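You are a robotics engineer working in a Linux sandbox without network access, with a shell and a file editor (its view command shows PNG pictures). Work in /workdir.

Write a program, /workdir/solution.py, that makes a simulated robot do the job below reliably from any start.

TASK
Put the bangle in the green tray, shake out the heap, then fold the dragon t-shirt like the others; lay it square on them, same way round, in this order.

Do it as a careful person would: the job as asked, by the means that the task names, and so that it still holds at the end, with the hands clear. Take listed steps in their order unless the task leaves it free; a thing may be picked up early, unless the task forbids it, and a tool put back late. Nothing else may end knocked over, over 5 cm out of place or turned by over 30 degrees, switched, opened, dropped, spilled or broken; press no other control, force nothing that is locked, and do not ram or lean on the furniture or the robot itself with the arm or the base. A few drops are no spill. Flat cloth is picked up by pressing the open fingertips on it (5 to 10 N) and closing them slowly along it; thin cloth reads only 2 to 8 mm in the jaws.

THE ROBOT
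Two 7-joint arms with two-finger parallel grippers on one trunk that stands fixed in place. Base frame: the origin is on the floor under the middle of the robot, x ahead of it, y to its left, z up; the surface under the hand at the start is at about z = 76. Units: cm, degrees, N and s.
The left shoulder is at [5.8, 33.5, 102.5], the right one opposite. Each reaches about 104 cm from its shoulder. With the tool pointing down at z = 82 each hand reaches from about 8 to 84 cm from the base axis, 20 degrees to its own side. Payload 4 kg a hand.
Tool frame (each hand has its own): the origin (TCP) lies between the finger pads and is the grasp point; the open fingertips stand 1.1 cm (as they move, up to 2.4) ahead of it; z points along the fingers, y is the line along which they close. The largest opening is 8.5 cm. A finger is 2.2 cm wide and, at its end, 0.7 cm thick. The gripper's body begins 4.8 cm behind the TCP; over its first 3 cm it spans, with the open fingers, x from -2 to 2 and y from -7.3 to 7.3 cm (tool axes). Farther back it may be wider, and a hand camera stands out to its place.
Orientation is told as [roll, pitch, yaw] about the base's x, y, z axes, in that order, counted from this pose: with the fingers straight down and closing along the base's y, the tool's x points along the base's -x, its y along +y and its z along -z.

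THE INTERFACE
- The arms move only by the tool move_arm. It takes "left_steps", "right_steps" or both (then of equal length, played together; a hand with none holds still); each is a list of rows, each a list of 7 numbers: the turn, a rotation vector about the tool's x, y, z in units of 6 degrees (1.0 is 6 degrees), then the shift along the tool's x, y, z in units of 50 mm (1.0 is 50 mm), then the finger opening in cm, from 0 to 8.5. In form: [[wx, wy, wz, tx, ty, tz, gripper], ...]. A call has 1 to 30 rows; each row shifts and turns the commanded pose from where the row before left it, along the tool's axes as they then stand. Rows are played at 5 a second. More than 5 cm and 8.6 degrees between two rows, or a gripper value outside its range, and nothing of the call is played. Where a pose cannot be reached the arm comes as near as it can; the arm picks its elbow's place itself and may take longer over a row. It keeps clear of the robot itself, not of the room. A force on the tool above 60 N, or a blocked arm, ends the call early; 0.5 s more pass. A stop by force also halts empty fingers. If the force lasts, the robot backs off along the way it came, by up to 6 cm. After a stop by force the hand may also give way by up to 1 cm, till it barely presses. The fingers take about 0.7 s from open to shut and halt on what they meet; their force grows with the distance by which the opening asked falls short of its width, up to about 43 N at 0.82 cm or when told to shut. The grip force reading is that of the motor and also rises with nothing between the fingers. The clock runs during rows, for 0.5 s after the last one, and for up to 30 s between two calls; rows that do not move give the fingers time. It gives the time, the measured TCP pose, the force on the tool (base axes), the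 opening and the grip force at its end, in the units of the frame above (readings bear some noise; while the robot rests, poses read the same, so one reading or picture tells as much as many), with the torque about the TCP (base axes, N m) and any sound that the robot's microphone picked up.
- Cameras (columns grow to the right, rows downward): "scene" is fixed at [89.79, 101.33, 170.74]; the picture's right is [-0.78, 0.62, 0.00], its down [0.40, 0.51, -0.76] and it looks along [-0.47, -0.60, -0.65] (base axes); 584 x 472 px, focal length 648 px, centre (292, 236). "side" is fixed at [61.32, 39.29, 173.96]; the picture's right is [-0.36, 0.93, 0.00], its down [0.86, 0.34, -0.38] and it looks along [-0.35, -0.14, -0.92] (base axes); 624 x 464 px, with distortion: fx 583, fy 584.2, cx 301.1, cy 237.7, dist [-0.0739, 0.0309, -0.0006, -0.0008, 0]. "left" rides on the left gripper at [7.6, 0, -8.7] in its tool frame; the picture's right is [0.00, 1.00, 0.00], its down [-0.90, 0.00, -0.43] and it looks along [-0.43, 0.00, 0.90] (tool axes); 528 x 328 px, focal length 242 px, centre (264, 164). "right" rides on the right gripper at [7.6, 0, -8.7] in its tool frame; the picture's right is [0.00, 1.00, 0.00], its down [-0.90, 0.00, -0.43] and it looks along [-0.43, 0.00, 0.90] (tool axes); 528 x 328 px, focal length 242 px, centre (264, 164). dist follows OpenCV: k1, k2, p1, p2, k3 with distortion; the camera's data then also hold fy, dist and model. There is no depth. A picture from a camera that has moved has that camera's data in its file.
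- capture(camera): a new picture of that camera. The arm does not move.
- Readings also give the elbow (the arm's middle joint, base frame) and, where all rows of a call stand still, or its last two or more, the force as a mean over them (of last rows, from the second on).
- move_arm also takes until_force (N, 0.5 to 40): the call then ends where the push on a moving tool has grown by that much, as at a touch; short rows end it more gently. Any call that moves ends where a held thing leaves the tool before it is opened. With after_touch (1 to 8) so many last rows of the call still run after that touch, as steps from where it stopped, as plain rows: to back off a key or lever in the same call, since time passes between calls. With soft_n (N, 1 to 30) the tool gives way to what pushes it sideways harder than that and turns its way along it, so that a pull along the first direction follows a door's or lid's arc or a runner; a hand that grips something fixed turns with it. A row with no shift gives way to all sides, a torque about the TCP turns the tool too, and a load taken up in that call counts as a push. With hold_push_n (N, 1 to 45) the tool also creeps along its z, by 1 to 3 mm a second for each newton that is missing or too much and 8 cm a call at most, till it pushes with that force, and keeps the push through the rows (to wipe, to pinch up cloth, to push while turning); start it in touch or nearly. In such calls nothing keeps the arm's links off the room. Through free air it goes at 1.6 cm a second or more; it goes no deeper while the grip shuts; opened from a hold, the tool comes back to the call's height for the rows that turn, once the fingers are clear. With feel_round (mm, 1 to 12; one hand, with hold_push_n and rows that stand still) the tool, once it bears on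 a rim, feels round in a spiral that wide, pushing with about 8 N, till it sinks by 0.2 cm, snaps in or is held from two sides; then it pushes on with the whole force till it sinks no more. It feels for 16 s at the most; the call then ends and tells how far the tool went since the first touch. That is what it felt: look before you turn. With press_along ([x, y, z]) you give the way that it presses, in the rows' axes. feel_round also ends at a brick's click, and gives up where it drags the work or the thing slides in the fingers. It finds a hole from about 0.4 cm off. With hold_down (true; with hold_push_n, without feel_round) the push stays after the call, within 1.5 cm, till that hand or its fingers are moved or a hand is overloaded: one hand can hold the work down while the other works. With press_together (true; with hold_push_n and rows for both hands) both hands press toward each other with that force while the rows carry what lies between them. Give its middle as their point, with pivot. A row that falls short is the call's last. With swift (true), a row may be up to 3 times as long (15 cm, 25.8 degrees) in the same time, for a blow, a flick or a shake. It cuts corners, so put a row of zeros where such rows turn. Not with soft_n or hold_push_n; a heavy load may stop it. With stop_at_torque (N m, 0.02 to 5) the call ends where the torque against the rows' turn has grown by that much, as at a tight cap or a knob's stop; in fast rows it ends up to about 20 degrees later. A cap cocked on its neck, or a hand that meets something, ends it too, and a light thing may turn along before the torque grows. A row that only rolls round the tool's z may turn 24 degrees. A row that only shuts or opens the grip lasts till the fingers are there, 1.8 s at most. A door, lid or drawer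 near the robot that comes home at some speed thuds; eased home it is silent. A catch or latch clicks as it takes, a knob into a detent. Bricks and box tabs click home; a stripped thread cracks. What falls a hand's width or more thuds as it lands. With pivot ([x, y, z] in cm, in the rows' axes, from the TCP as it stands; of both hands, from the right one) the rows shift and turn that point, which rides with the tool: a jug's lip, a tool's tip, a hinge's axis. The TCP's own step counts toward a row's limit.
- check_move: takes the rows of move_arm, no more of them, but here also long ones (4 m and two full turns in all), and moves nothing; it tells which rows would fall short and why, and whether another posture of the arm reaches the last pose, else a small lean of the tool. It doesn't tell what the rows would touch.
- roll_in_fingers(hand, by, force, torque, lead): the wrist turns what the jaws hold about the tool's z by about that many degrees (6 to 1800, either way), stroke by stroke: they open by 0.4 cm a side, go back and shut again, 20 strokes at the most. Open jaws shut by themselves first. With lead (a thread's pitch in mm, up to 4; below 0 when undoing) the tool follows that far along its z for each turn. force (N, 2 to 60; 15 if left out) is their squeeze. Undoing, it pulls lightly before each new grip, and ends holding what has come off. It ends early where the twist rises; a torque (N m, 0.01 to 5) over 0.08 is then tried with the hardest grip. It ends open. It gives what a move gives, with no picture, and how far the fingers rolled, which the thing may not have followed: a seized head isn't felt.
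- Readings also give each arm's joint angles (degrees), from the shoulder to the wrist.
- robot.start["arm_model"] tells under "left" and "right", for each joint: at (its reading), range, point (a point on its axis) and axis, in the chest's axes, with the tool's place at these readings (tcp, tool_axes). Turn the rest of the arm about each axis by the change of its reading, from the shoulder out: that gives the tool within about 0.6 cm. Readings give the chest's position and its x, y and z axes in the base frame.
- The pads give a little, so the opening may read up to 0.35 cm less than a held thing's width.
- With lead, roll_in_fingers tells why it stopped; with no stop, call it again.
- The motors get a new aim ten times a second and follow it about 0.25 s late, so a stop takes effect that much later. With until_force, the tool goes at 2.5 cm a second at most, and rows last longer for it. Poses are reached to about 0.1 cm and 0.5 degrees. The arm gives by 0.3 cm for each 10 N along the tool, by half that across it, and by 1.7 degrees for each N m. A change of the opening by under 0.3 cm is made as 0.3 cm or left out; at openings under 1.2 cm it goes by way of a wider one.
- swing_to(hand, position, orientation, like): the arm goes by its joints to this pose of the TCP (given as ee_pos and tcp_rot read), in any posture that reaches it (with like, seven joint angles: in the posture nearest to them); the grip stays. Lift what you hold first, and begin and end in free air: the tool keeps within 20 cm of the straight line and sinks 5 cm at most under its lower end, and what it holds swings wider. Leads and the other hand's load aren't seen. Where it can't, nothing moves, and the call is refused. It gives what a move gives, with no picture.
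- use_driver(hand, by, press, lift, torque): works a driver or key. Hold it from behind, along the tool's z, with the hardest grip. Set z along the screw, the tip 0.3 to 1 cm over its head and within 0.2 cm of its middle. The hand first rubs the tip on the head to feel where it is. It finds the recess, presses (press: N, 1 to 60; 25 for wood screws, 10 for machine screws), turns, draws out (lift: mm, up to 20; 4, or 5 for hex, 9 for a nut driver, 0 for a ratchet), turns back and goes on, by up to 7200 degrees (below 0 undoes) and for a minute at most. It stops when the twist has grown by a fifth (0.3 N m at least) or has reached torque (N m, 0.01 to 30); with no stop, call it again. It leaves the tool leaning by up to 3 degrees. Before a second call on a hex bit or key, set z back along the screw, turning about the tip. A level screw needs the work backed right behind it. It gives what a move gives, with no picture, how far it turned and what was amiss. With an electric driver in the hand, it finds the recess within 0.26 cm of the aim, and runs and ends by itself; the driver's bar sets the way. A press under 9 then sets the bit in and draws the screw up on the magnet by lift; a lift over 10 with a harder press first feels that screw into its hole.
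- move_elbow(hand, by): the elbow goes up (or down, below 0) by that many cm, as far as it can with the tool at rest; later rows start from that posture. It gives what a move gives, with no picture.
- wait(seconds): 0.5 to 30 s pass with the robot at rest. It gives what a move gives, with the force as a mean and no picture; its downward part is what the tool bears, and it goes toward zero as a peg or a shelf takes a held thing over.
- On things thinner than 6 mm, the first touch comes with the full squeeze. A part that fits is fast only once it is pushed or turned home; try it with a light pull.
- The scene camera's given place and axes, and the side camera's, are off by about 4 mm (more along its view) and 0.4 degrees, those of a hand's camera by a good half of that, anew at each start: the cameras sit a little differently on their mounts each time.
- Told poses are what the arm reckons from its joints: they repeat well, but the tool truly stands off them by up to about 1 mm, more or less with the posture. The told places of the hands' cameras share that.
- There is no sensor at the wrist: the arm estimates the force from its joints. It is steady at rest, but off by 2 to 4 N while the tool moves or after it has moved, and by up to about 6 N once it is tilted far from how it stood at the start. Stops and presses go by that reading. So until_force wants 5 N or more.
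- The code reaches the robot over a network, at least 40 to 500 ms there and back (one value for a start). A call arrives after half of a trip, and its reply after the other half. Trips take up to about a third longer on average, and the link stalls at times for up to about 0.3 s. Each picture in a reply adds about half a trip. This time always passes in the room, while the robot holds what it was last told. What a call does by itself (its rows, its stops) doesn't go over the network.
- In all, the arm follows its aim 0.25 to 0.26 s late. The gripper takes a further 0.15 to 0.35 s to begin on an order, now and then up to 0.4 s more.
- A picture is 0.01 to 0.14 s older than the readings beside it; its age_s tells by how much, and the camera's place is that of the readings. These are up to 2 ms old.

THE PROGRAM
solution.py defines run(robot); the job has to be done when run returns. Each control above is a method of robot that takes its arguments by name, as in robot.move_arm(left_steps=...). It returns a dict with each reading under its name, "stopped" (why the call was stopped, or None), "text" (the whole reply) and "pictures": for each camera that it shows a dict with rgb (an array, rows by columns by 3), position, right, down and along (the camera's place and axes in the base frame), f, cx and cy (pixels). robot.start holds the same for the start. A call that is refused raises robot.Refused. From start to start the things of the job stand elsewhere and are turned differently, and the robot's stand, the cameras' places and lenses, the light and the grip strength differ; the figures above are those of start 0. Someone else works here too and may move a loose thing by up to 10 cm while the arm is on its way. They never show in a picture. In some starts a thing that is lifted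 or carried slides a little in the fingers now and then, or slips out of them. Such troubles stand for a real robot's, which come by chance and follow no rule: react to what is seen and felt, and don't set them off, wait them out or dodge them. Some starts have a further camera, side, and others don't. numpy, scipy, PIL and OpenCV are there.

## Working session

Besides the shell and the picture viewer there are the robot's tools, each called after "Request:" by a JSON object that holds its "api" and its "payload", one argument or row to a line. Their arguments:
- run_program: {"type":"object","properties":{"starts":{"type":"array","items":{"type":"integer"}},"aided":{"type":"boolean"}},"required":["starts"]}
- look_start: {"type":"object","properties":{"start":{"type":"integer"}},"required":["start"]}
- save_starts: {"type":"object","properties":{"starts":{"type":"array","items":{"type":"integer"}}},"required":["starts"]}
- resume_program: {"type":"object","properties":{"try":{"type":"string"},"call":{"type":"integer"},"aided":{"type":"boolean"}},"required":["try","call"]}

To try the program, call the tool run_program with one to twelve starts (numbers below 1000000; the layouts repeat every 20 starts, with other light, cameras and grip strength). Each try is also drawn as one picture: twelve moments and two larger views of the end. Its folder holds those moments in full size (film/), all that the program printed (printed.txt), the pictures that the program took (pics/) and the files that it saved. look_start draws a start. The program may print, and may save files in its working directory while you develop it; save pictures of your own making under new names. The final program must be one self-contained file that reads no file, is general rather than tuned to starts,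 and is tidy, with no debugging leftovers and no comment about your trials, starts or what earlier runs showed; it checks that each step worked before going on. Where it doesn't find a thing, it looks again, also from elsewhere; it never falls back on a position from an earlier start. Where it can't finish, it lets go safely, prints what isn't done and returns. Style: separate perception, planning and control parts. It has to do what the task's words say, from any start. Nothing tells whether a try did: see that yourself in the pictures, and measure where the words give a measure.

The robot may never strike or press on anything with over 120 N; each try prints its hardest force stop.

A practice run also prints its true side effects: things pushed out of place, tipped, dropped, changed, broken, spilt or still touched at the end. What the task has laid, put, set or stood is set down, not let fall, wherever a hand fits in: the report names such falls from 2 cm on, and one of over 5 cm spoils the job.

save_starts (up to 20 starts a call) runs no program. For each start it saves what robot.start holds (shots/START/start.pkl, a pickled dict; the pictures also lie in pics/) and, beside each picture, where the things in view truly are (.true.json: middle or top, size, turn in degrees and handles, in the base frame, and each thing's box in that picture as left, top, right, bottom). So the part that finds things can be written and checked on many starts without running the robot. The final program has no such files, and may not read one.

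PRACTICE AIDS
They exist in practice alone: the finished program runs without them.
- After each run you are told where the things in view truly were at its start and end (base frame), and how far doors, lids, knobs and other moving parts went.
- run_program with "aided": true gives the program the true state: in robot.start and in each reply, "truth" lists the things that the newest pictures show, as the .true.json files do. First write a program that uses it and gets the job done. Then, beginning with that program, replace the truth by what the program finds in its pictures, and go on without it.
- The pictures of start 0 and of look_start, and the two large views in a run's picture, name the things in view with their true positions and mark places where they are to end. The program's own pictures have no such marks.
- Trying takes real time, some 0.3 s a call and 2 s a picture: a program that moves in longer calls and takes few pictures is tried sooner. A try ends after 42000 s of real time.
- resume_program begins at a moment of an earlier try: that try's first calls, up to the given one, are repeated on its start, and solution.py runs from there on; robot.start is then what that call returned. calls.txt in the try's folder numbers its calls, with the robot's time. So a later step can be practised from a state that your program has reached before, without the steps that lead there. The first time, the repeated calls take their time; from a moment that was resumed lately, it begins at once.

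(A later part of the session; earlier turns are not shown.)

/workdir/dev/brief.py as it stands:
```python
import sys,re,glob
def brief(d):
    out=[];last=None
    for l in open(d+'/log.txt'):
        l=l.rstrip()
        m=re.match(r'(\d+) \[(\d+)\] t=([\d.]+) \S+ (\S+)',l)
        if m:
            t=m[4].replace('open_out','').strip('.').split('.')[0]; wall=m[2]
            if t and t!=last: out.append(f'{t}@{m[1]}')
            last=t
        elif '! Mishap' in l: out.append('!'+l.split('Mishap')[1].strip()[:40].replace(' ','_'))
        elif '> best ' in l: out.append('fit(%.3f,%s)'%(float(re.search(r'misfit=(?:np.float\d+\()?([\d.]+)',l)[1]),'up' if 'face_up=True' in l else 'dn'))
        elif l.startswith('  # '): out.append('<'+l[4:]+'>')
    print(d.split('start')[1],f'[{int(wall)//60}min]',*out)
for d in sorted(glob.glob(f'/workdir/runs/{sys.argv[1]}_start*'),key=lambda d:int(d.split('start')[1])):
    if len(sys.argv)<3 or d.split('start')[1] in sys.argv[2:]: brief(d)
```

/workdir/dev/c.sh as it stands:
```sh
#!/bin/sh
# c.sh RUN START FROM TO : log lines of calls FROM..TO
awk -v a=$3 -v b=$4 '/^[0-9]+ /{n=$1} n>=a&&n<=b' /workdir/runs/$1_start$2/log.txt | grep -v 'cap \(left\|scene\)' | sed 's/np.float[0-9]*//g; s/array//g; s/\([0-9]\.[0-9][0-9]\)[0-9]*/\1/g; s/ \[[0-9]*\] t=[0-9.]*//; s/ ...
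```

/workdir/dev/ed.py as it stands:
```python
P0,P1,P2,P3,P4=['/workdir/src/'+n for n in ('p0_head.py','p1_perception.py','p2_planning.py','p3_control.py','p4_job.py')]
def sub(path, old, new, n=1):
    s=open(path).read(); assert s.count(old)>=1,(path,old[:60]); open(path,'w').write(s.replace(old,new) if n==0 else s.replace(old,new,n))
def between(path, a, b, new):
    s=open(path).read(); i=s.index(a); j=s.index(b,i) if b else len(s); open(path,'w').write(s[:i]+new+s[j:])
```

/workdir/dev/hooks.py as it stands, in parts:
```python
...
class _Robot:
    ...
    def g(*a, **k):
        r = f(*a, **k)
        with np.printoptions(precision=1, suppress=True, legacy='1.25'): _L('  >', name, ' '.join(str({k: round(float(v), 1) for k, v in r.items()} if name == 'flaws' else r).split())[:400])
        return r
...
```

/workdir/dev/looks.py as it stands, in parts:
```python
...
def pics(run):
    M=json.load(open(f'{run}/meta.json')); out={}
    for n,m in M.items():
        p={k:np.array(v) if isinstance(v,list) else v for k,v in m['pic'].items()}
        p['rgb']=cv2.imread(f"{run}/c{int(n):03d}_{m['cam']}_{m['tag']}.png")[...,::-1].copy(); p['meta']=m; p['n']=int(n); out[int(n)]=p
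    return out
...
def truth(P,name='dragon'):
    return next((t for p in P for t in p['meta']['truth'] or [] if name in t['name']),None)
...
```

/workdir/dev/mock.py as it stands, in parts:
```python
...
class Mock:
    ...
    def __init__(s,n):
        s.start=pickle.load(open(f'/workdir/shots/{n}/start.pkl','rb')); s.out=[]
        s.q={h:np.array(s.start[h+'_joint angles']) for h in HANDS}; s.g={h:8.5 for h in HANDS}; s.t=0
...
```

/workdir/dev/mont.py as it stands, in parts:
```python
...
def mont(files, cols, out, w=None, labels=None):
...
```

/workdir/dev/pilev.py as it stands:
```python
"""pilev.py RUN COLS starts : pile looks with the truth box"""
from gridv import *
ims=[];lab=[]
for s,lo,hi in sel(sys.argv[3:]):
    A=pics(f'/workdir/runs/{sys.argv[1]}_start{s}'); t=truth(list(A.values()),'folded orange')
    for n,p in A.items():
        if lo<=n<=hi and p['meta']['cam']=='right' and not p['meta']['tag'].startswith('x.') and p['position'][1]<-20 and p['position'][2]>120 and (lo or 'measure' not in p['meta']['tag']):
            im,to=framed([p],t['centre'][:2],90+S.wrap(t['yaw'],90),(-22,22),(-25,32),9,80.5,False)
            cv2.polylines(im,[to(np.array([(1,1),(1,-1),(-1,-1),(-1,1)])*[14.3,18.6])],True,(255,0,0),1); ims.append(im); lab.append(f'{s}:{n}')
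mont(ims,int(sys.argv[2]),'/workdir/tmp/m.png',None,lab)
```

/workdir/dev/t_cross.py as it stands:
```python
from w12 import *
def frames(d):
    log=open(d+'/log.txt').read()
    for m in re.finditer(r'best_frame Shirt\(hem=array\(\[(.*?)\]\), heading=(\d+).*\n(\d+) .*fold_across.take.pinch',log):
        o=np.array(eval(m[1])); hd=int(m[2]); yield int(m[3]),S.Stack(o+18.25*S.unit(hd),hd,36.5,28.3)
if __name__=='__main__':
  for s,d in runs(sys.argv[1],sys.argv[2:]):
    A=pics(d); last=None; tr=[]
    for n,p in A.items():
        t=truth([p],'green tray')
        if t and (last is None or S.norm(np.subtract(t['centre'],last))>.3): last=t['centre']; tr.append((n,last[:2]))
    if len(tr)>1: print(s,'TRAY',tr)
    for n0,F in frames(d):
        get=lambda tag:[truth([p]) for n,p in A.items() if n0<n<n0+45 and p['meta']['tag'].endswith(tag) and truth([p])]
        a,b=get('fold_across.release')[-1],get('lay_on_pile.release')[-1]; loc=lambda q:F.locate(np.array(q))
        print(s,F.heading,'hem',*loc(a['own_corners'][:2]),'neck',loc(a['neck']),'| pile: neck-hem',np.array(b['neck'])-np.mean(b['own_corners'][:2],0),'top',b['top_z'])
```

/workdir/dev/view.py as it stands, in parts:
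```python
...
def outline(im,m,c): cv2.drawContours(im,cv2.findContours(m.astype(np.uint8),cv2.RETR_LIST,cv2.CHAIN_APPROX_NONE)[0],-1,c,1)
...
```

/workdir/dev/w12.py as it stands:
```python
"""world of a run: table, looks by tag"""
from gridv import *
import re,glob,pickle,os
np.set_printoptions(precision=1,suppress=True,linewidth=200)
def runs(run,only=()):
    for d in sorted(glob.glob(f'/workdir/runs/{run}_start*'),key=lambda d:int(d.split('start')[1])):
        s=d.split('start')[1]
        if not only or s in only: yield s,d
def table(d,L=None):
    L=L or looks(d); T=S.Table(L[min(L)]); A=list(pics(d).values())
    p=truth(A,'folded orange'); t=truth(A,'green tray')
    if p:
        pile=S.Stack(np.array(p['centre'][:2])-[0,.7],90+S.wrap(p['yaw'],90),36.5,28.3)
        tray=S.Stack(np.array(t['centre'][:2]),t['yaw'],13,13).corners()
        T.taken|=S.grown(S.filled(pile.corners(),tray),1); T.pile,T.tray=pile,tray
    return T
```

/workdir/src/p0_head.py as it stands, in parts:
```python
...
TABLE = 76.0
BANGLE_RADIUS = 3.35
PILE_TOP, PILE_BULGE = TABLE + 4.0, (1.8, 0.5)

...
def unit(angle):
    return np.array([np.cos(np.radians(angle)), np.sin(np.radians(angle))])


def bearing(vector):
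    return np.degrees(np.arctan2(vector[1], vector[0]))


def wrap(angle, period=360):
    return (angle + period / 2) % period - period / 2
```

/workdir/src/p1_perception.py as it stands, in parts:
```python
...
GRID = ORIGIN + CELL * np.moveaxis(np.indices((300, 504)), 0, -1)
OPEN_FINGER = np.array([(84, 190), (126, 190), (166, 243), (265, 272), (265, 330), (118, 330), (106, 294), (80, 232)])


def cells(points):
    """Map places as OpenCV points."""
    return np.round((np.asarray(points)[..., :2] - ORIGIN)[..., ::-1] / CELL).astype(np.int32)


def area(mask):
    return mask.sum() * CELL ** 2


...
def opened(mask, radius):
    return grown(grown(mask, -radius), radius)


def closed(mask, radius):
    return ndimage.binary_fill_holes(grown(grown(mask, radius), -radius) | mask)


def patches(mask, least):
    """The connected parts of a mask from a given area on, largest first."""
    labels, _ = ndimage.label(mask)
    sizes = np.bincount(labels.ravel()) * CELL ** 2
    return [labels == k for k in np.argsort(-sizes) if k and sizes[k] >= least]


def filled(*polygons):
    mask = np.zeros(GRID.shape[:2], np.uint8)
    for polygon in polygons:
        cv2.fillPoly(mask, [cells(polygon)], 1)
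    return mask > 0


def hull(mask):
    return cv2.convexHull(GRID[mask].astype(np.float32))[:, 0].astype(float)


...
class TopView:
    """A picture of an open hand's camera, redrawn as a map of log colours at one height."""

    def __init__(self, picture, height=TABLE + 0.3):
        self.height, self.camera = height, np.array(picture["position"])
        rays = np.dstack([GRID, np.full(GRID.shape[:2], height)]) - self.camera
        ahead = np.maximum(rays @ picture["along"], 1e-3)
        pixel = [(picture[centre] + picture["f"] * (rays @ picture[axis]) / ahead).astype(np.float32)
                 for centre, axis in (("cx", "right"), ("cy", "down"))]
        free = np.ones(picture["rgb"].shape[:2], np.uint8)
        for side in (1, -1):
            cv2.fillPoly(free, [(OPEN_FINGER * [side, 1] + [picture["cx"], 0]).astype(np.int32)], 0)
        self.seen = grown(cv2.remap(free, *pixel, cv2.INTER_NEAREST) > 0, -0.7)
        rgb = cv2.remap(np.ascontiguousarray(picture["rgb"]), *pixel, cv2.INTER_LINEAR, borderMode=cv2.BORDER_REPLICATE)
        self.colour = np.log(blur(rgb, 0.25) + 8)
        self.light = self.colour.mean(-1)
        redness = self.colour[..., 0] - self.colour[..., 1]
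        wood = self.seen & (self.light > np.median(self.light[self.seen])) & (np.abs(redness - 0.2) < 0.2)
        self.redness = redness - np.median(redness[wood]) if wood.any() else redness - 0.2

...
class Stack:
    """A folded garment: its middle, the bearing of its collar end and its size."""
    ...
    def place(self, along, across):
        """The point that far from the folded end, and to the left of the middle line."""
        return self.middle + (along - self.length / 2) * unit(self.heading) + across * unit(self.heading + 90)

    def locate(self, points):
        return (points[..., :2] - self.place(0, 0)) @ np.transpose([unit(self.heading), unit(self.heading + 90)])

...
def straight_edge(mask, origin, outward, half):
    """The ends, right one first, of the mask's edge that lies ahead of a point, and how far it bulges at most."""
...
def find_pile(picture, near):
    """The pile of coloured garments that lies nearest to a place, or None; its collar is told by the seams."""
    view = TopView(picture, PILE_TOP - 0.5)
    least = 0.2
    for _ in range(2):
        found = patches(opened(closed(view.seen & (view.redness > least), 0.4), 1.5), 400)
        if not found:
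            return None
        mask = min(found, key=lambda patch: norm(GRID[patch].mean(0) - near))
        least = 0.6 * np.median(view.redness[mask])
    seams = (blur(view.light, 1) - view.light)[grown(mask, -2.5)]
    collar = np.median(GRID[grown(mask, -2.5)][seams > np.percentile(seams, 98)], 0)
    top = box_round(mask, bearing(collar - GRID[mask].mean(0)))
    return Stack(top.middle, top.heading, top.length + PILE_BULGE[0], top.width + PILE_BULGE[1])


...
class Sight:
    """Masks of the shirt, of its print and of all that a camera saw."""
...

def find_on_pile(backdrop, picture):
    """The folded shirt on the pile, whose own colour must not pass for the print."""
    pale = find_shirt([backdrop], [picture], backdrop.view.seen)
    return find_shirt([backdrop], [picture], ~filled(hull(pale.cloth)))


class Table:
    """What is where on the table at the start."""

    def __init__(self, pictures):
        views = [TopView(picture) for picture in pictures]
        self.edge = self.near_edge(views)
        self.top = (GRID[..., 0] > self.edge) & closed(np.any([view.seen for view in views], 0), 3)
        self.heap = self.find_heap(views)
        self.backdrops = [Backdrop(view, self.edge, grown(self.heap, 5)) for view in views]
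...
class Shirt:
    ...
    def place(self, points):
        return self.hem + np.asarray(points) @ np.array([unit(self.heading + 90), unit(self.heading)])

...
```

```bash
cd /workdir/dev && cat gridv.py view.py mock_steps.py; python3 brief.py 012; python3 pilev.py 012 5 20 21 23 24 28 31 32 34 27
```

```text
from looks import *
def framed(P,origin,heading,ur=(-40,40),vr=(-5,72),k=7,z=76.4,grid=True):
    """picture in the frame (left, ahead): ahead is up"""
    u=np.arange(ur[1],ur[0],-1/k); v=np.arange(vr[1],vr[0],-1/k); W=S.Shirt(np.array(origin,float),heading).place(np.stack(np.meshgrid(u,v),-1))
    acc=0;ws=1e-30
    for p in P:
        r=np.dstack([W,np.full(W.shape[:2],z)])-p['position']; a=r@p['along']; px=[(p[c]+p['f']*(r@p[x])/a).astype(np.float32) for c,x in(('cx','right'),('cy','down'))]
        w=S.lookup(S.TopView(p,z).seen*1.0,W)**8/(400+S.norm(W-p['position'][:2])**2)**8
        acc=acc+w[...,None]*cv2.remap(p['rgb'],*px,cv2.INTER_CUBIC); ws=ws+w[...,None]
    im=np.ascontiguousarray((acc/ws).clip(0,255).astype(np.uint8)[...,::-1]); to=lambda q:np.round((np.array([ur[1],vr[1]])-np.array(q))*k).astype(np.int32)
    if grid:
        for a in range(-60,61,5):
            for b in range(-60,81,5): cv2.circle(im,tuple(map(int,to((a,b)))),2 if a%10==0 and b%10==0 else 1,(255,0,0) if a and b else (0,0,255),-1)
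    return im,to
if __name__=='__main__':
    ims=[]
    for s,n in((5,81),(2,105),(5,121),(2,87),(5,103),(12,115)):
        P=looks(f'/workdir/runs/007_start{s}')[n]; t=truth(P); c=np.array(t['own_corners'])[:,:2]; o=c[:2].mean(0); nk=np.array(t['neck'][:2])
        if len(ims)>2: hd=S.box_round(S.filled(np.array([c[1],c[2],c[2]+.01])),0).heading if 0 else {2:-113.5,5:-110,12:-85.5}[s]; o=nk-62*S.unit(hd)
        else: hd=S.bearing(nk-o)
        im,to=framed(P,o,hd); cv2.polylines(im,[to(S.OUTLINE)],True,(0,150,0),1); ims.append(im)
    mont(ims,3,'/workdir/tmp/m.png')
import sys,json,cv2,numpy as np,time
sys.path.insert(0,'/workdir/dev'); from mont import mont; from ortho import load
def src(*parts):
    import types,glob
    m=types.ModuleType('S'); sys.modules['S']=m
    exec(compile(''.join(open(f).read() for f in sorted(glob.glob('/workdir/src/p*.py'))),'S','exec'),m.__dict__); return m
S=src()
def rgbmap(pics,z=76.3):
    V=[S.TopView(p,z) for p in pics]; W=[v.seen/(400+S.norm(S.GRID-v.camera[:2])**2)**4 for v in V]
    return np.ascontiguousarray((sum(w[...,None]*(np.exp(v.colour)-8) for v,w in zip(V,W))/(sum(W)[...,None]+1e-30)).clip(0,255).astype(np.uint8)[...,::-1])
def outline(im,m,c): cv2.drawContours(im,cv2.findContours(m.astype(np.uint8),cv2.RETR_LIST,cv2.CHAIN_APPROX_NONE)[0],-1,c,1)
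def poly(im,P,c): cv2.polylines(im,[S.cells(P)],True,c,1)
def dot(im,p,c,r=2): cv2.circle(im,tuple(map(int,S.cells(p))),r,c,-1)
def up(im): return np.ascontiguousarray(im[::-1,::-1])
_p=A.pinch
def pinch(grips,*a,**k):
    _p(grips,*a,**k); t=tag()
    if os.environ.get('V'): m.out.append('\n   '+t[:12]+' '+' '.join('%s%s y%d l%s>%s'%(h[0],grips[h].point[:2].astype(int).tolist(),grips[h].yaw,grips[h].lean.astype(int).tolist(),A.pose(h).lean.astype(int).tolist()) for h in sorted(grips)))
    if max(S.norm(g.lean-A.pose(h).lean) for h,g in grips.items())>3: m.out.append(' LEAN '+t)
A.pinch=pinch
for h in HANDS: A.swing(h,S.LOOKOUT[h])
job.search(lambda p:1,'x'); job.search(lambda p:1,'x',b); S.follow_tray=lambda p,c:c; job.search(lambda p:1,'x'); job.look()
job.table,job.room,job.pile=T,S.Room(T,pile,tray),pile; A.floor=job.room.floor; R=job.room
job.take_heap(sight(S.hull(T.heap))); hd=job.draw_out(); job.look()
g=sight(R.for_line().place([(3,1),(15,-45),(3,-76),(-3,-76),(-15,-45),(-3,1)]))
job.take_end(g,g.end(hd+180)); job.draw_out(); job.look(); job.spread(g,hd); job.look()
f=R.for_spread(77); sh=S.Shirt(np.zeros(2),f.heading-138,-48); sh.crease=np.array([-24,0])@S.unit(sh.flap); sh.hem=f.place((39,0))-sh.place((-24,0))
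g=sight(*sh.parts()); hold=S.side_holds(sh,g,R)
if not hold: m.out.append('  no side hold')
else: job.lay_by_side(*hold); job.look()
sh=R.for_shirt(pile.width); sh.crease=26; sh.face_up=True; g=sight(*sh.parts()); job.lay_by_side(*S.side_holds(sh,g,R)); job.look()
sh.face_up=False; assert S.ready_to_fold(sh,g,R,28.2,0)
m.out.append('  head %d tilts %s'%(sh.heading,[int(S.norm(q.lean)) for q in S.side_fold(sh,g,R,1,S.far_crease(sh,g,28))[0].values()]))
half=S.Shirt(sh.hem,sh.heading,0,pile.width/2); st=S.Stack(sh.place((0,33.3)),sh.heading,66.7,pile.width); pk=R.for_packet(st,pile)
seen=[sight(*half.parts()),sight(st.corners()),sight(pk.corners())]
job.see_shirt=lambda:(job.look(),seen.pop(0))[1]
strip,g=job.fold_sides(sh,g); r=job.fold_across(strip,g)
keep=S.find_pile,S.Backdrop,S.find_shirt
S.find_pile=lambda *a:pile; S.Backdrop=lambda *a:T.backdrops[0]; S.find_shirt=lambda *a:sight(pile.corners())
try: job.take_off_pile(*job.stack_up())
finally: S.find_pile,S.Backdrop,S.find_shirt=keep
20 [110min] <stroke 0.0> put_bangle_away@1 survey@25 take_heap@34 draw_out@36 take_end@43 draw_out@47 spread@54 fit(0.040,up) lay_by_side@66 fit(0.019,dn) fold_sides@81 fold_across@115 stack_up@130 take_off_pile@152 take_end@163 draw_out@167 spread@174
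21 [103min] <stroke 5.0> put_bangle_away@1 survey@25 take_heap@34 draw_out@36 take_end@43 draw_out@47 spread@54 fit(0.094,dn) lay_by_side@66 fit(0.052,up) lay_by_side@81 swing@94 fit(0.022,dn) fold_sides@97 fold_across@131 stack_up@146 take_off_pile@168 !stopped_in_row_13_(left_hand):_the_held_ put_down@173 take_heap@177 draw_out@179 take_end@186 draw_out@190
22 [106min] <stroke 0.0> put_bangle_away@1 survey@25 take_heap@33 draw_out@35 take_end@42 draw_out@46 spread@53 fit(0.075,dn) lay_by_side@65 fit(0.063,dn) lay_by_side@80 fit(0.100,dn) lay_by_side@95 swing@108 fit(0.106,dn) lay_by_side@111 fit(0.139,dn) lay_by_side@126 fit(0.133,dn) take_end@141 draw_out@145 swing@150 spread@153
23 [100min] <stroke 5.0> put_bangle_away@1 survey@27 take_heap@36 draw_out@38 take_end@45 draw_out@49 spread@56 fit(0.029,dn) lay_by_side@68 swing@81 fit(0.047,up) lay_by_side@84 fit(0.036,dn) fold_sides@99 fold_across@133 stack_up@148 take_off_pile@169 take_end@180 draw_out@184
24 [107min] <stroke 0.0> put_bangle_away@1 survey@25 take_heap@33 draw_out@35 take_end@42 draw_out@46 spread@53 fit(0.041,up) lay_by_side@65 fit(0.025,dn) fold_sides@80 fold_across@114 stack_up@129 take_off_pile@151 take_end@162 draw_out@166 spread@173
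27 [112min] <stroke 0.0> put_bangle_away@1 survey@25 take_heap@33 draw_out@35 take_end@42 draw_out@46 spread@53 fit(0.044,dn) lay_by_side@65 fit(0.082,up) lay_by_side@80 fit(0.075,dn) lay_by_side@95 fit(0.095,up) lay_by_side@110 fit(0.030,dn) lay_by_side@125 fit(0.079,up) lay_by_side@140 fit(0.049,dn) fold_sides@155 fold_across@189 stack_up@204
28 [105min] <stroke 5.0> put_bangle_away@1 survey@27 take_heap@35 draw_out@37 take_end@44 draw_out@48 spread@55 fit(0.159,dn) lay_by_side@67 fit(0.063,up) lay_by_side@82 fit(0.036,dn) fold_sides@97 fold_across@131 stack_up@146 take_off_pile@169 take_end@180 draw_out@184
31 [108min] <stroke 5.0> put_bangle_away@1 survey@27 take_heap@36 draw_out@38 take_end@45 draw_out@49 spread@56 !the_cloth_slipped_out put_down@63 swing@66 take_heap@69 draw_out@73 take_end@80 draw_out@84 spread@91 fit(0.063,dn) lay_by_side@103 fit(0.092,up) lay_by_side@118 fit(0.024,dn) fold_sides@133 fold_across@167 stack_up@182
32 [113min] <stroke 5.0> put_bangle_away@1 survey@27 take_heap@35 draw_out@37 take_end@44 draw_out@48 spread@55 fit(0.243,dn) take_end@67 draw_out@71 spread@78 fit(0.064,up) take_end@90 draw_out@94 spread@101 fit(0.052,dn) lay_by_side@113 fit(0.042,up) lay_by_side@128 fit(0.049,dn) fold_sides@143 fold_across@178 stack_up@193
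34 [108min] <stroke 5.0> put_bangle_away@1 !stopped_in_row_3_(left_hand):_the_held_t survey@37 take_heap@45 draw_out@47 take_end@54 draw_out@58 spread@65 fit(0.056,up) take_end@77 draw_out@81 spread@88 fit(0.027,dn) lay_by_side@100 fit(0.039,up) lay_by_side@115 swing@128 fit(0.032,dn) fold_sides@131 fold_across@165 stack_up@180
37 [108min] <stroke 0.0> put_bangle_away@1 survey@25 take_heap@33 draw_out@35 take_end@42 draw_out@46 spread@53 fit(0.088,dn) take_end@65 draw_out@69 spread@76 fit(0.039,up) lay_by_side@88 fit(0.062,dn) fold_sides@103 !a_side_cannot_be_folded_as_it_lies put_down@120 fit(0.073,dn) lay_by_side@124 fit(0.083,up) lay_by_side@139 fit(0.051,dn) lay_by_side@154 swing@167 fit(0.056,dn) take_end@170 draw_out@174
38 [109min] <stroke 5.0> put_bangle_away@1 survey@25 take_heap@33 draw_out@35 take_end@42 draw_out@46 spread@53 fit(0.182,dn) take_end@65 draw_out@69 spread@76 fit(0.237,dn) take_end@88 draw_out@92 spread@99 fit(0.134,dn) lay_by_side@111 fit(0.161,dn) take_end@126 draw_out@130 spread@137 fit(0.131,up) take_end@149 draw_out@153 spread@160
```

View /workdir/tmp/m.png

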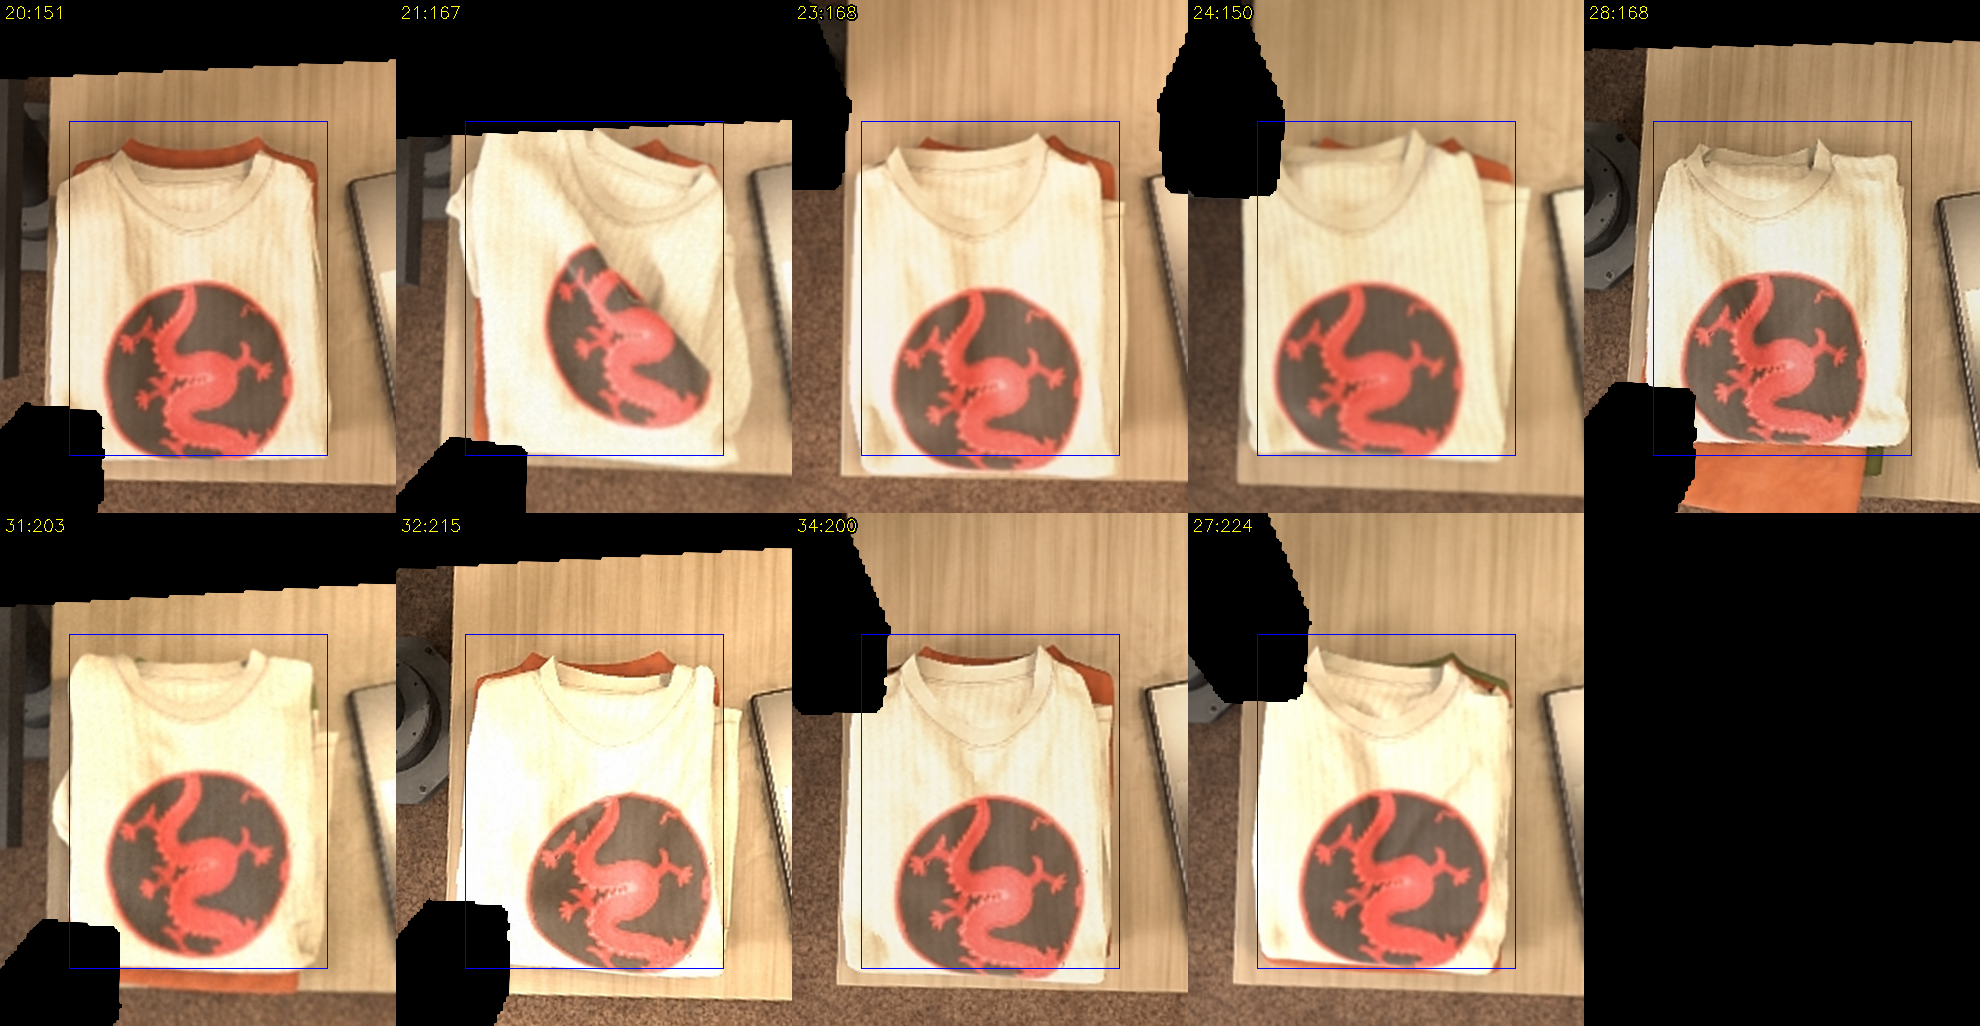

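```bash
cd /workdir/dev && cat > t_mid.py <<'E'
from w12 import *
from t_cross import frames
ims=[];lab=[]
for s,d in runs(sys.argv[1],sys.argv[2:]):
    A=pics(d)
    for n0,F in frames(d):
        for cam in ('right','scene'):
            n,p=next((n,p) for n,p in A.items() if n>n0 and p['meta']['cam']==cam)
            ims.append(cv2.resize(p['rgb'][...,::-1],(480,300))); lab.append(f'{s}:{n}')
            if cam=='right': print(s,n,F.heading,F.place(0,0),'cam',F.locate(np.array(p['position'])),round(p['position'][2]-76,1),np.array(p['along'])*10)
mont(ims,4,'/workdir/tmp/m.png',480,lab)
E
python3 t_mid.py 012 20 23 24 28 31 32 34 27; sh c.sh 012 20 114 129 | cut -c1-200
```

```text
20 121 84 [ 44. -11.] cam [  7.5 -19.4] 36.0 [-4.4  0.5 -9. ]
23 139 84 [ 48. -20.] cam [  8.3 -18.9] 36.0 [-4.4  0.2 -9. ]
24 120 84 [ 53. -14.] cam [  8.  -18.7] 35.9 [-4.1  0.5 -9.1]
27 195 86 [ 57. -11.] cam [  7.4 -17.2] 36.8 [-2.9  0.7 -9.5]
28 137 88 [56. -5.] cam [  1.2 -16.6] 41.3 [-2.7  0.9 -9.6]
31 173 82 [ 43. -15.] cam [  7.7 -19.3] 35.7 [-4.3  0.7 -9. ]
32 184 88 [56. -6.] cam [  1.4 -16.5] 41.0 [-2.9  0.8 -9.5]
34 171 92 [ 59. -15.] cam [  2.1 -16.5] 41.5 [-2.9  0.2 -9.6]
  > box_round Stack(middle=([67.8,25.8]),heading=253.66,length=66.92,width=27.86)
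  > best_frame Shirt(hem=([ 44.,-11.]),heading=84
115 +6.8 fold_across.take.pinch 11 l[47.3,0.9,85.3] F[0,-1,1] g4.47 r[70.5,-5.6,85.4] F[0,0,1] g4.52 
116 +1.7 fold_across.take.pinch 4 l[47.4,0.8,78.7] F[-1,-2,3] g4.52 r[70.7,-5.6,78.5] F[-1,-1,3] g4.52 
117 +8.1 fold_across.take.pinch 5 l[47.5,0.8,78.8] F[-1,-1,6] g0.41 r[70.7,-5.4,78.8] F[-1,2,8] g0.43 
118 +7.4 fold_across.carry 30 l[33.0,-1.6,103.7] F[0,-2,-1] g0.35 r[56.6,-4.5,103.4] F[0,-1,-2] g0.41 
121 cap right x.fold_across.carry ([[48.8,18.8,77.8],[53.8,18.3,78.2],[49.1,2.5,83.7],[30.7,-1.2,83.8]],0.27)
122 +4.5 fold_across.carry 10 l[35.4,20.9,80.3] F[-1,-2,1] g0.35 r[58.8,18.0,80.3] F[0,0,1] g0.41 
125 cap right x.fold_across.carry ([[49.2,19.1,76.9],[53.6,18.6,77.3],[49.0,6.5,76.4],[33.4,10.0,76.1]],0.26)
126 +4.0 fold_across.release 3 l[35.4,20.9,86.3] F[0,-2,0] g3.48 r[58.7,17.9,86.1] F[-1,1,-1] g3.51 
129 cap right x.fold_across.release ([[49.3,19.0,76.9],[53.4,18.5,77.5],[48.9,6.5,76.5],[33.5,9.8,76.1]],0.27)
```

View /workdir/tmp/m.png

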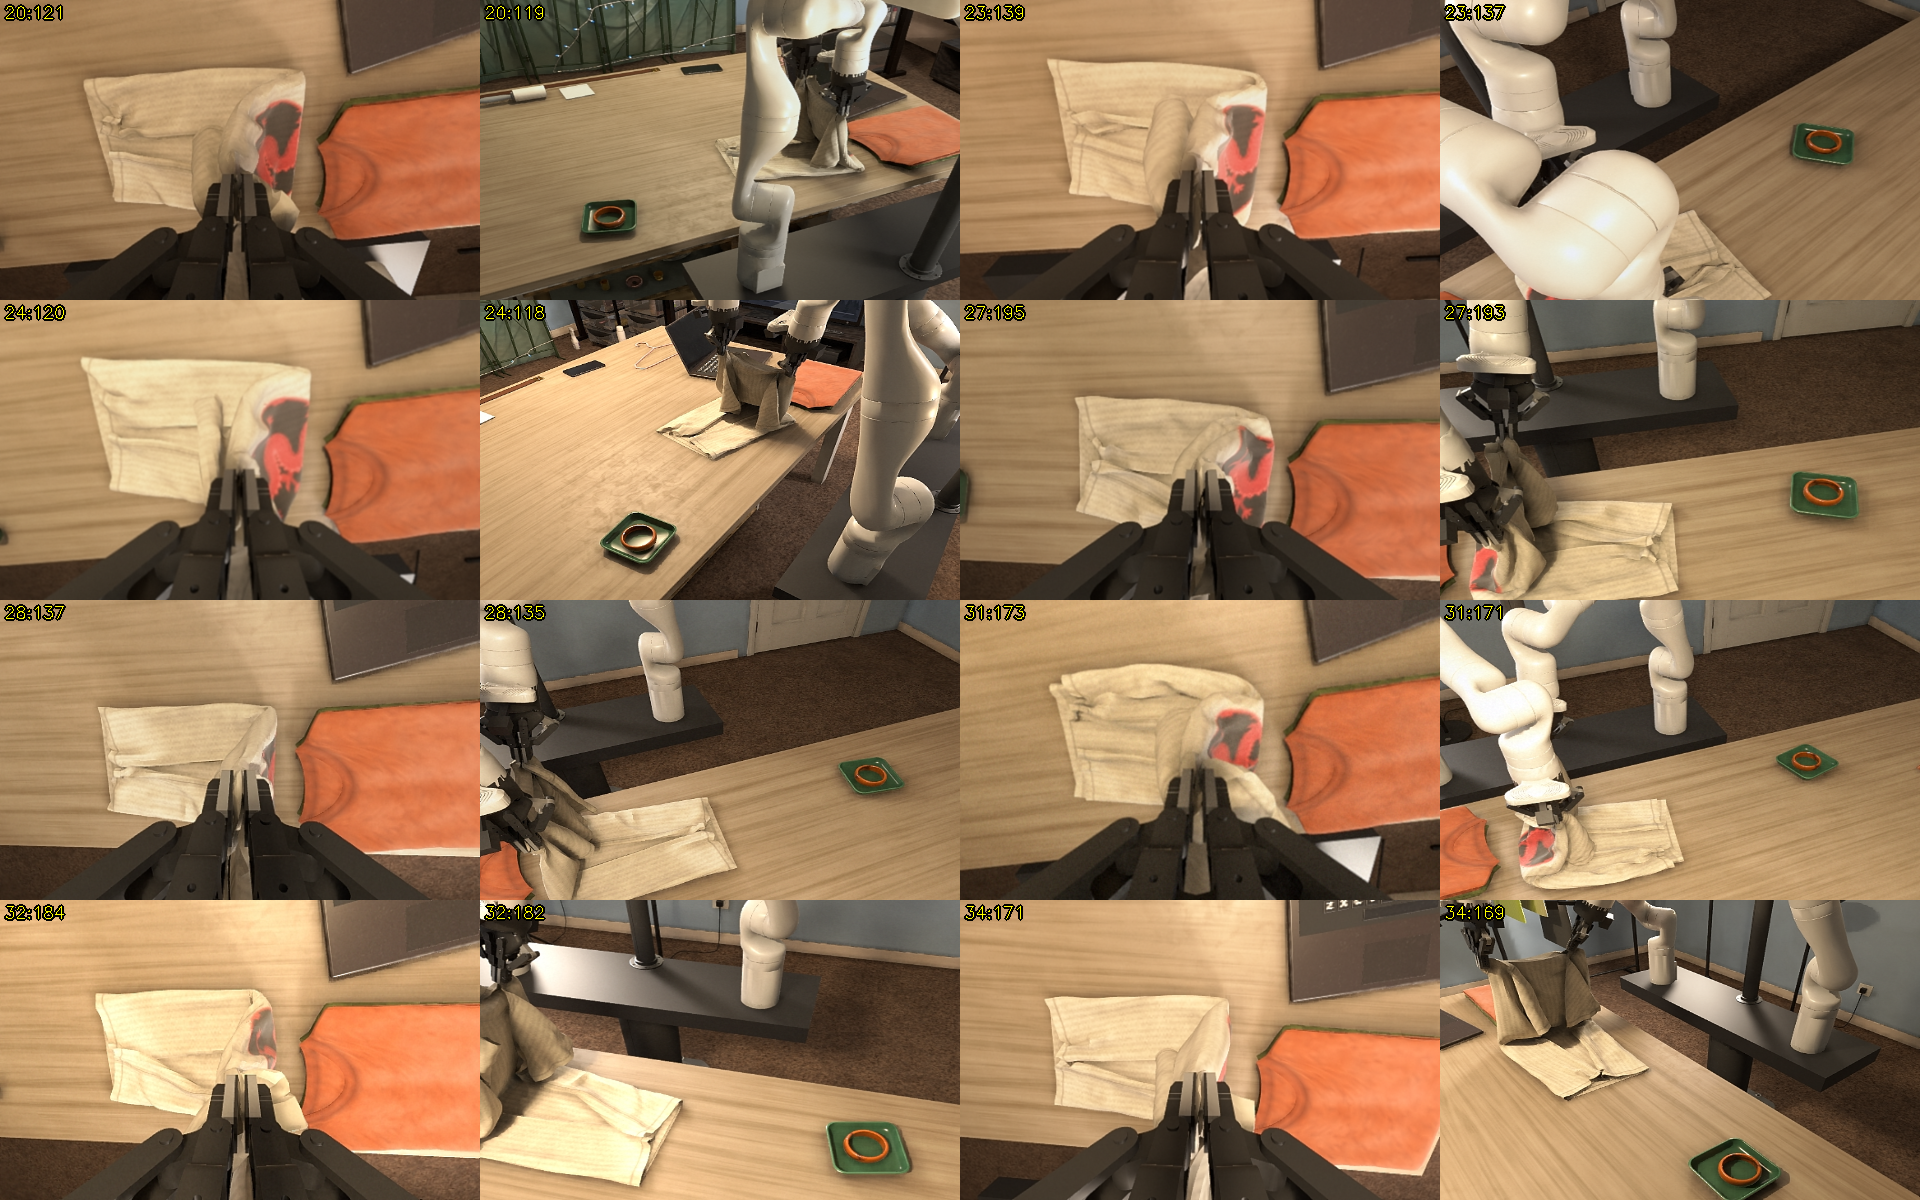

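```bash
cd /workdir/dev && cp -r ../src ../tmp/src012 && python3 - <<'E'
from ed import *
sub(P0,"PILE_TOP, PILE_BULGE = TABLE + 4.0, (1.8, 0.5)","PILE_TOP, PILE_BULGE = TABLE + 4.0, 1.0")
sub(P1,"top.length + PILE_BULGE[0], top.width + PILE_BULGE[1])","top.length + PILE_BULGE, top.width)")
sub(P1,"(106, 294), (80, 232)])\n","(106, 294), (80, 232)])\nSHUT_FINGER = np.array([(0, 183), (26, 183), (42, 202), (52, 244), (96, 242), (232, 330), (0, 330)])\n")
sub(P1,'''"""A picture of an open hand's camera, redrawn''','''"""A picture of a hand's camera, redrawn''')
sub(P1,"def __init__(self, picture, height=TABLE + 0.3):","def __init__(self, picture, height=TABLE + 0.3, finger=OPEN_FINGER):")
sub(P1,"[(OPEN_FINGER * [side, 1]","[(finger * [side, 1]")
between(P1,"def find_on_pile(","class Table:",'''def find_packet(view, expected):
    """The folded shirt that lies about where it is expected, told by its colour from the wood round it; or None."""
    half = np.array([expected.length, expected.width]) / 2
    outside = (np.abs(expected.locate(GRID) - (half[0], 0)) - half).max(-1)
    ring, core = view.seen & (outside > 4) & (outside < 12) & (np.abs(view.redness) < 0.08), view.seen & (outside < -4)
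    if min(area(ring), area(core)) < 50:
        return None
    wood = np.median(view.colour[ring & (view.light > np.percentile(view.light[ring], 70) - 0.25)], 0)
    cloth = np.median(view.colour[core & (view.colour[..., 2] >= np.percentile(view.colour[core, 2], 65))], 0)
    if cloth[2] - wood[2] < 0.1:
        return None
    blue, tint = ((view.colour - wood) @ mix / max((cloth - wood) @ mix, 0.05) for mix in ((0, 0, 1), (-1, 0.5, 0.5)))
    pale = opened(view.seen & (outside < 9) & (blue > -0.3) & (0.3 * blue + 0.7 * tint > 0.5), 0.6)
    parts = [patch for patch in patches(pale, 5) if (outside[patch] < 0).mean() > 0.3]
    if not parts:
        return None
    pale = np.any(parts, 0)
    ink = opened(filled(hull(pale)) & ~pale & view.seen & (outside < 0), 2.5)
    return Sight(closed(pale | ink, 2), ink, view.seen)


def find_hem(picture, expected):
    """The corners of the hem, left one first, from a picture of a hand that holds the upper part up; or None."""
    sight = find_packet(TopView(picture, TABLE + 0.8, SHUT_FINGER), expected)
    if sight is None:
        return None
    ends, _ = straight_edge(sight.cloth, GRID[sight.cloth].mean(0), expected.heading, 8)
    across = unit(bearing(ends[1] - ends[0]))
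    offsets = GRID[sight.cloth] - ends.mean(0)
    reach = np.percentile(offsets[np.abs(offsets @ unit(bearing(across) - 90) + 4) < 3] @ across, (99, 1))
    return ends.mean(0) + np.outer(reach, across) if abs(reach[0] - reach[1] - expected.width + 2) < 7 else None


''')
E
cat > t_pale.py <<'E'
from w12 import *
from t_cross import frames
ims=[];lab=[]
for run in sys.argv[1:]:
    for s,d in runs(run):
        A=pics(d); t=truth(list(A.values()),'folded orange'); C=[]
        for n0,F in frames(d):
            p=next(p for n,p in A.items() if n>n0 and p['meta']['cam']=='right'); C.append((p,S.Stack(F.place(15,0),F.heading,30,28),76.8,S.SHUT_FINGER))
        for n,p in A.items():
            if p['meta']['cam']=='right' and p['meta']['tag']=='stack_up' and p['position'][1]<-20: C.append((p,S.Stack(np.array(t['centre'][:2])-[0,1],90+S.wrap(t['yaw'],90),35.7,27.8),81.3,S.OPEN_FINGER))
        for p,F,z,fi in C:
            v=S.TopView(p,z,fi); g=S.find_packet(v,F); im=np.ascontiguousarray((np.exp(v.colour)-8).clip(0,255).astype(np.uint8)[...,::-1])
            if g: outline(im,g.cloth,(255,0,0)); outline(im,g.ink,(0,255,0))
            if z<78:
                h=S.find_hem(p,F)
                if h is not None:
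                    for c in h: dot(im,c,(0,0,255))
                    far=S.straight_edge(g.cloth,F.place(17,0),F.heading-90,9)[0]
                    print(s,'hem',*F.locate(h),'mid',F.locate(h.mean(0)),'edge turn %.0f'%S.wrap(S.bearing(h[0]-h[1])-90-F.heading),'line %.0f'%S.wrap(S.bearing(h.mean(0)-F.place(0,0))-F.heading),'far',*F.locate(far))
            i,j=S.cells(F.middle)[::-1]; ims.append(up(np.pad(im,((80,80),(80,80),(0,0)))[i+5:i+155,j:j+160])); lab.append(s)
mont(ims,6,'/workdir/tmp/m.png',320,lab)
E
python3 t_pale.py 012
```

```text
20 hem [32.2  8.9] [ 31.7 -14.7] mid [31.9 -2.9] edge turn -1 line -5 far [  8.  -16.2] [ 26. -15.]
21 hem [32.7  9.7] [ 31.9 -14.5] mid [32.3 -2.4] edge turn -2 line -4 far [  8.  -14.8] [ 26. -15.]
23 hem [31.6  8.7] [ 30.2 -15.5] mid [30.9 -3.4] edge turn -3 line -6 far [  8.  -16.2] [ 26.  -15.6]
24 hem [32.1  6.1] [ 31.3 -17.3] mid [31.7 -5.6] edge turn -2 line -10 far [  8.  -17.4] [ 26.  -17.5]
27 hem [32.2  8.7] [ 30. -14.] mid [31.1 -2.6] edge turn -6 line -5 far [  8.  -14.2] [ 26.  -13.8]
28 hem [32.7  9.7] [ 32.  -12.7] mid [32.4 -1.5] edge turn -2 line -3 far [  8.  -13.6] [ 26.  -12.9]
31 hem [32.   8.1] [ 30.5 -15.7] mid [31.3 -3.8] edge turn -4 line -7 far [  8.  -16.6] [ 26.  -15.9]
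32 hem [31.2  8.8] [ 32.  -13.9] mid [31.6 -2.6] edge turn 2 line -5 far [  8.  -15.2] [ 26.  -14.6]
34 hem [33.6  9. ] [ 31.5 -13.6] mid [32.6 -2.3] edge turn -5 line -4 far [  8.  -14.3] [ 26.  -13.3]
```

View /workdir/tmp/m.png

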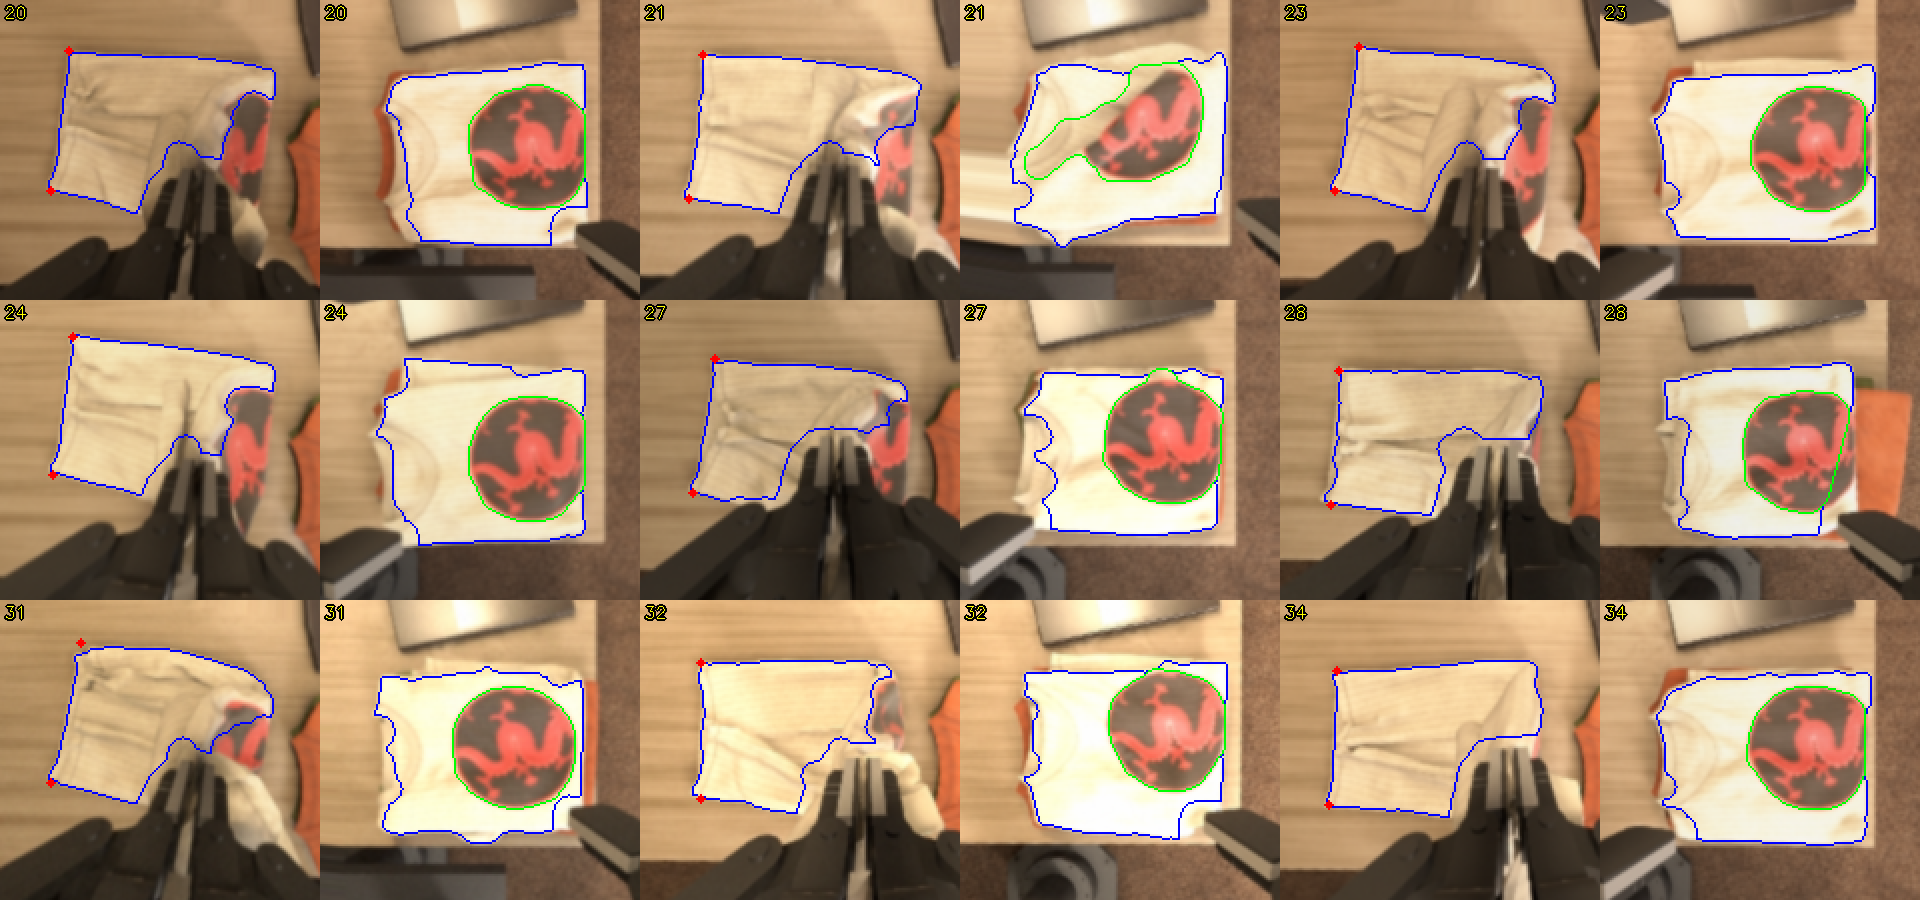

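```bash
cd /workdir/dev && python3 - <<'E'
from ed import *
sub(P1,'''    blue, tint = ((view.colour - wood) @ mix / max((cloth - wood) @ mix, 0.05) for mix in ((0, 0, 1), (-1, 0.5, 0.5)))
    pale = opened(view.seen & (outside < 9) & (blue > -0.3) & (0.3 * blue + 0.7 * tint > 0.5), 0.6)
''','''    blue, tint = ((view.colour - wood) @ mix for mix in ((0, 0, 1), (-0.8, 0.4, 0.6)))
    print(np.round(100*(cloth-wood)), round((cloth - wood) @ (-0.8, 0.4, 0.6),2), round(np.percentile(tint[ring],98),2))
    pale = opened(view.seen & (outside < 9) & (blue > -0.12) & (tint > 0.085), 0.6)
''')
E
python3 t_pale.py 012 | grep -v hem | paste - -
```

```text
[23. 29. 37.] 0.15 0.09	[23. 29. 37.] 0.15 0.09
[26. 37. 48.] 0.23 0.14	[20. 29. 36.] 0.17 0.13
[20. 29. 36.] 0.17 0.13	[16. 30. 41.] 0.24 0.16
[19. 26. 32.] 0.14 0.17	[19. 26. 32.] 0.14 0.17
[13. 31. 48.] 0.31 0.13	[23. 32. 39.] 0.18 0.09
[23. 32. 39.] 0.18 0.09	[17. 31. 43.] 0.25 0.12
[22. 28. 35.] 0.14 0.1	[22. 28. 35.] 0.14 0.1
[17. 34. 47.] 0.28 0.15	[26. 35. 44.] 0.2 0.1
[26. 35. 44.] 0.2 0.1	[27. 41. 55.] 0.28 0.16
[20. 25. 32.] 0.14 0.12	[20. 25. 32.] 0.14 0.12
[11. 29. 40.] 0.27 0.11	[14. 31. 42.] 0.26 0.13
[14. 31. 42.] 0.26 0.13	[ 8. 29. 53.] 0.37 0.14
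[20. 29. 36.] 0.17 0.13	[20. 29. 36.] 0.17 0.13
[15. 31. 47.] 0.29 0.13	
```

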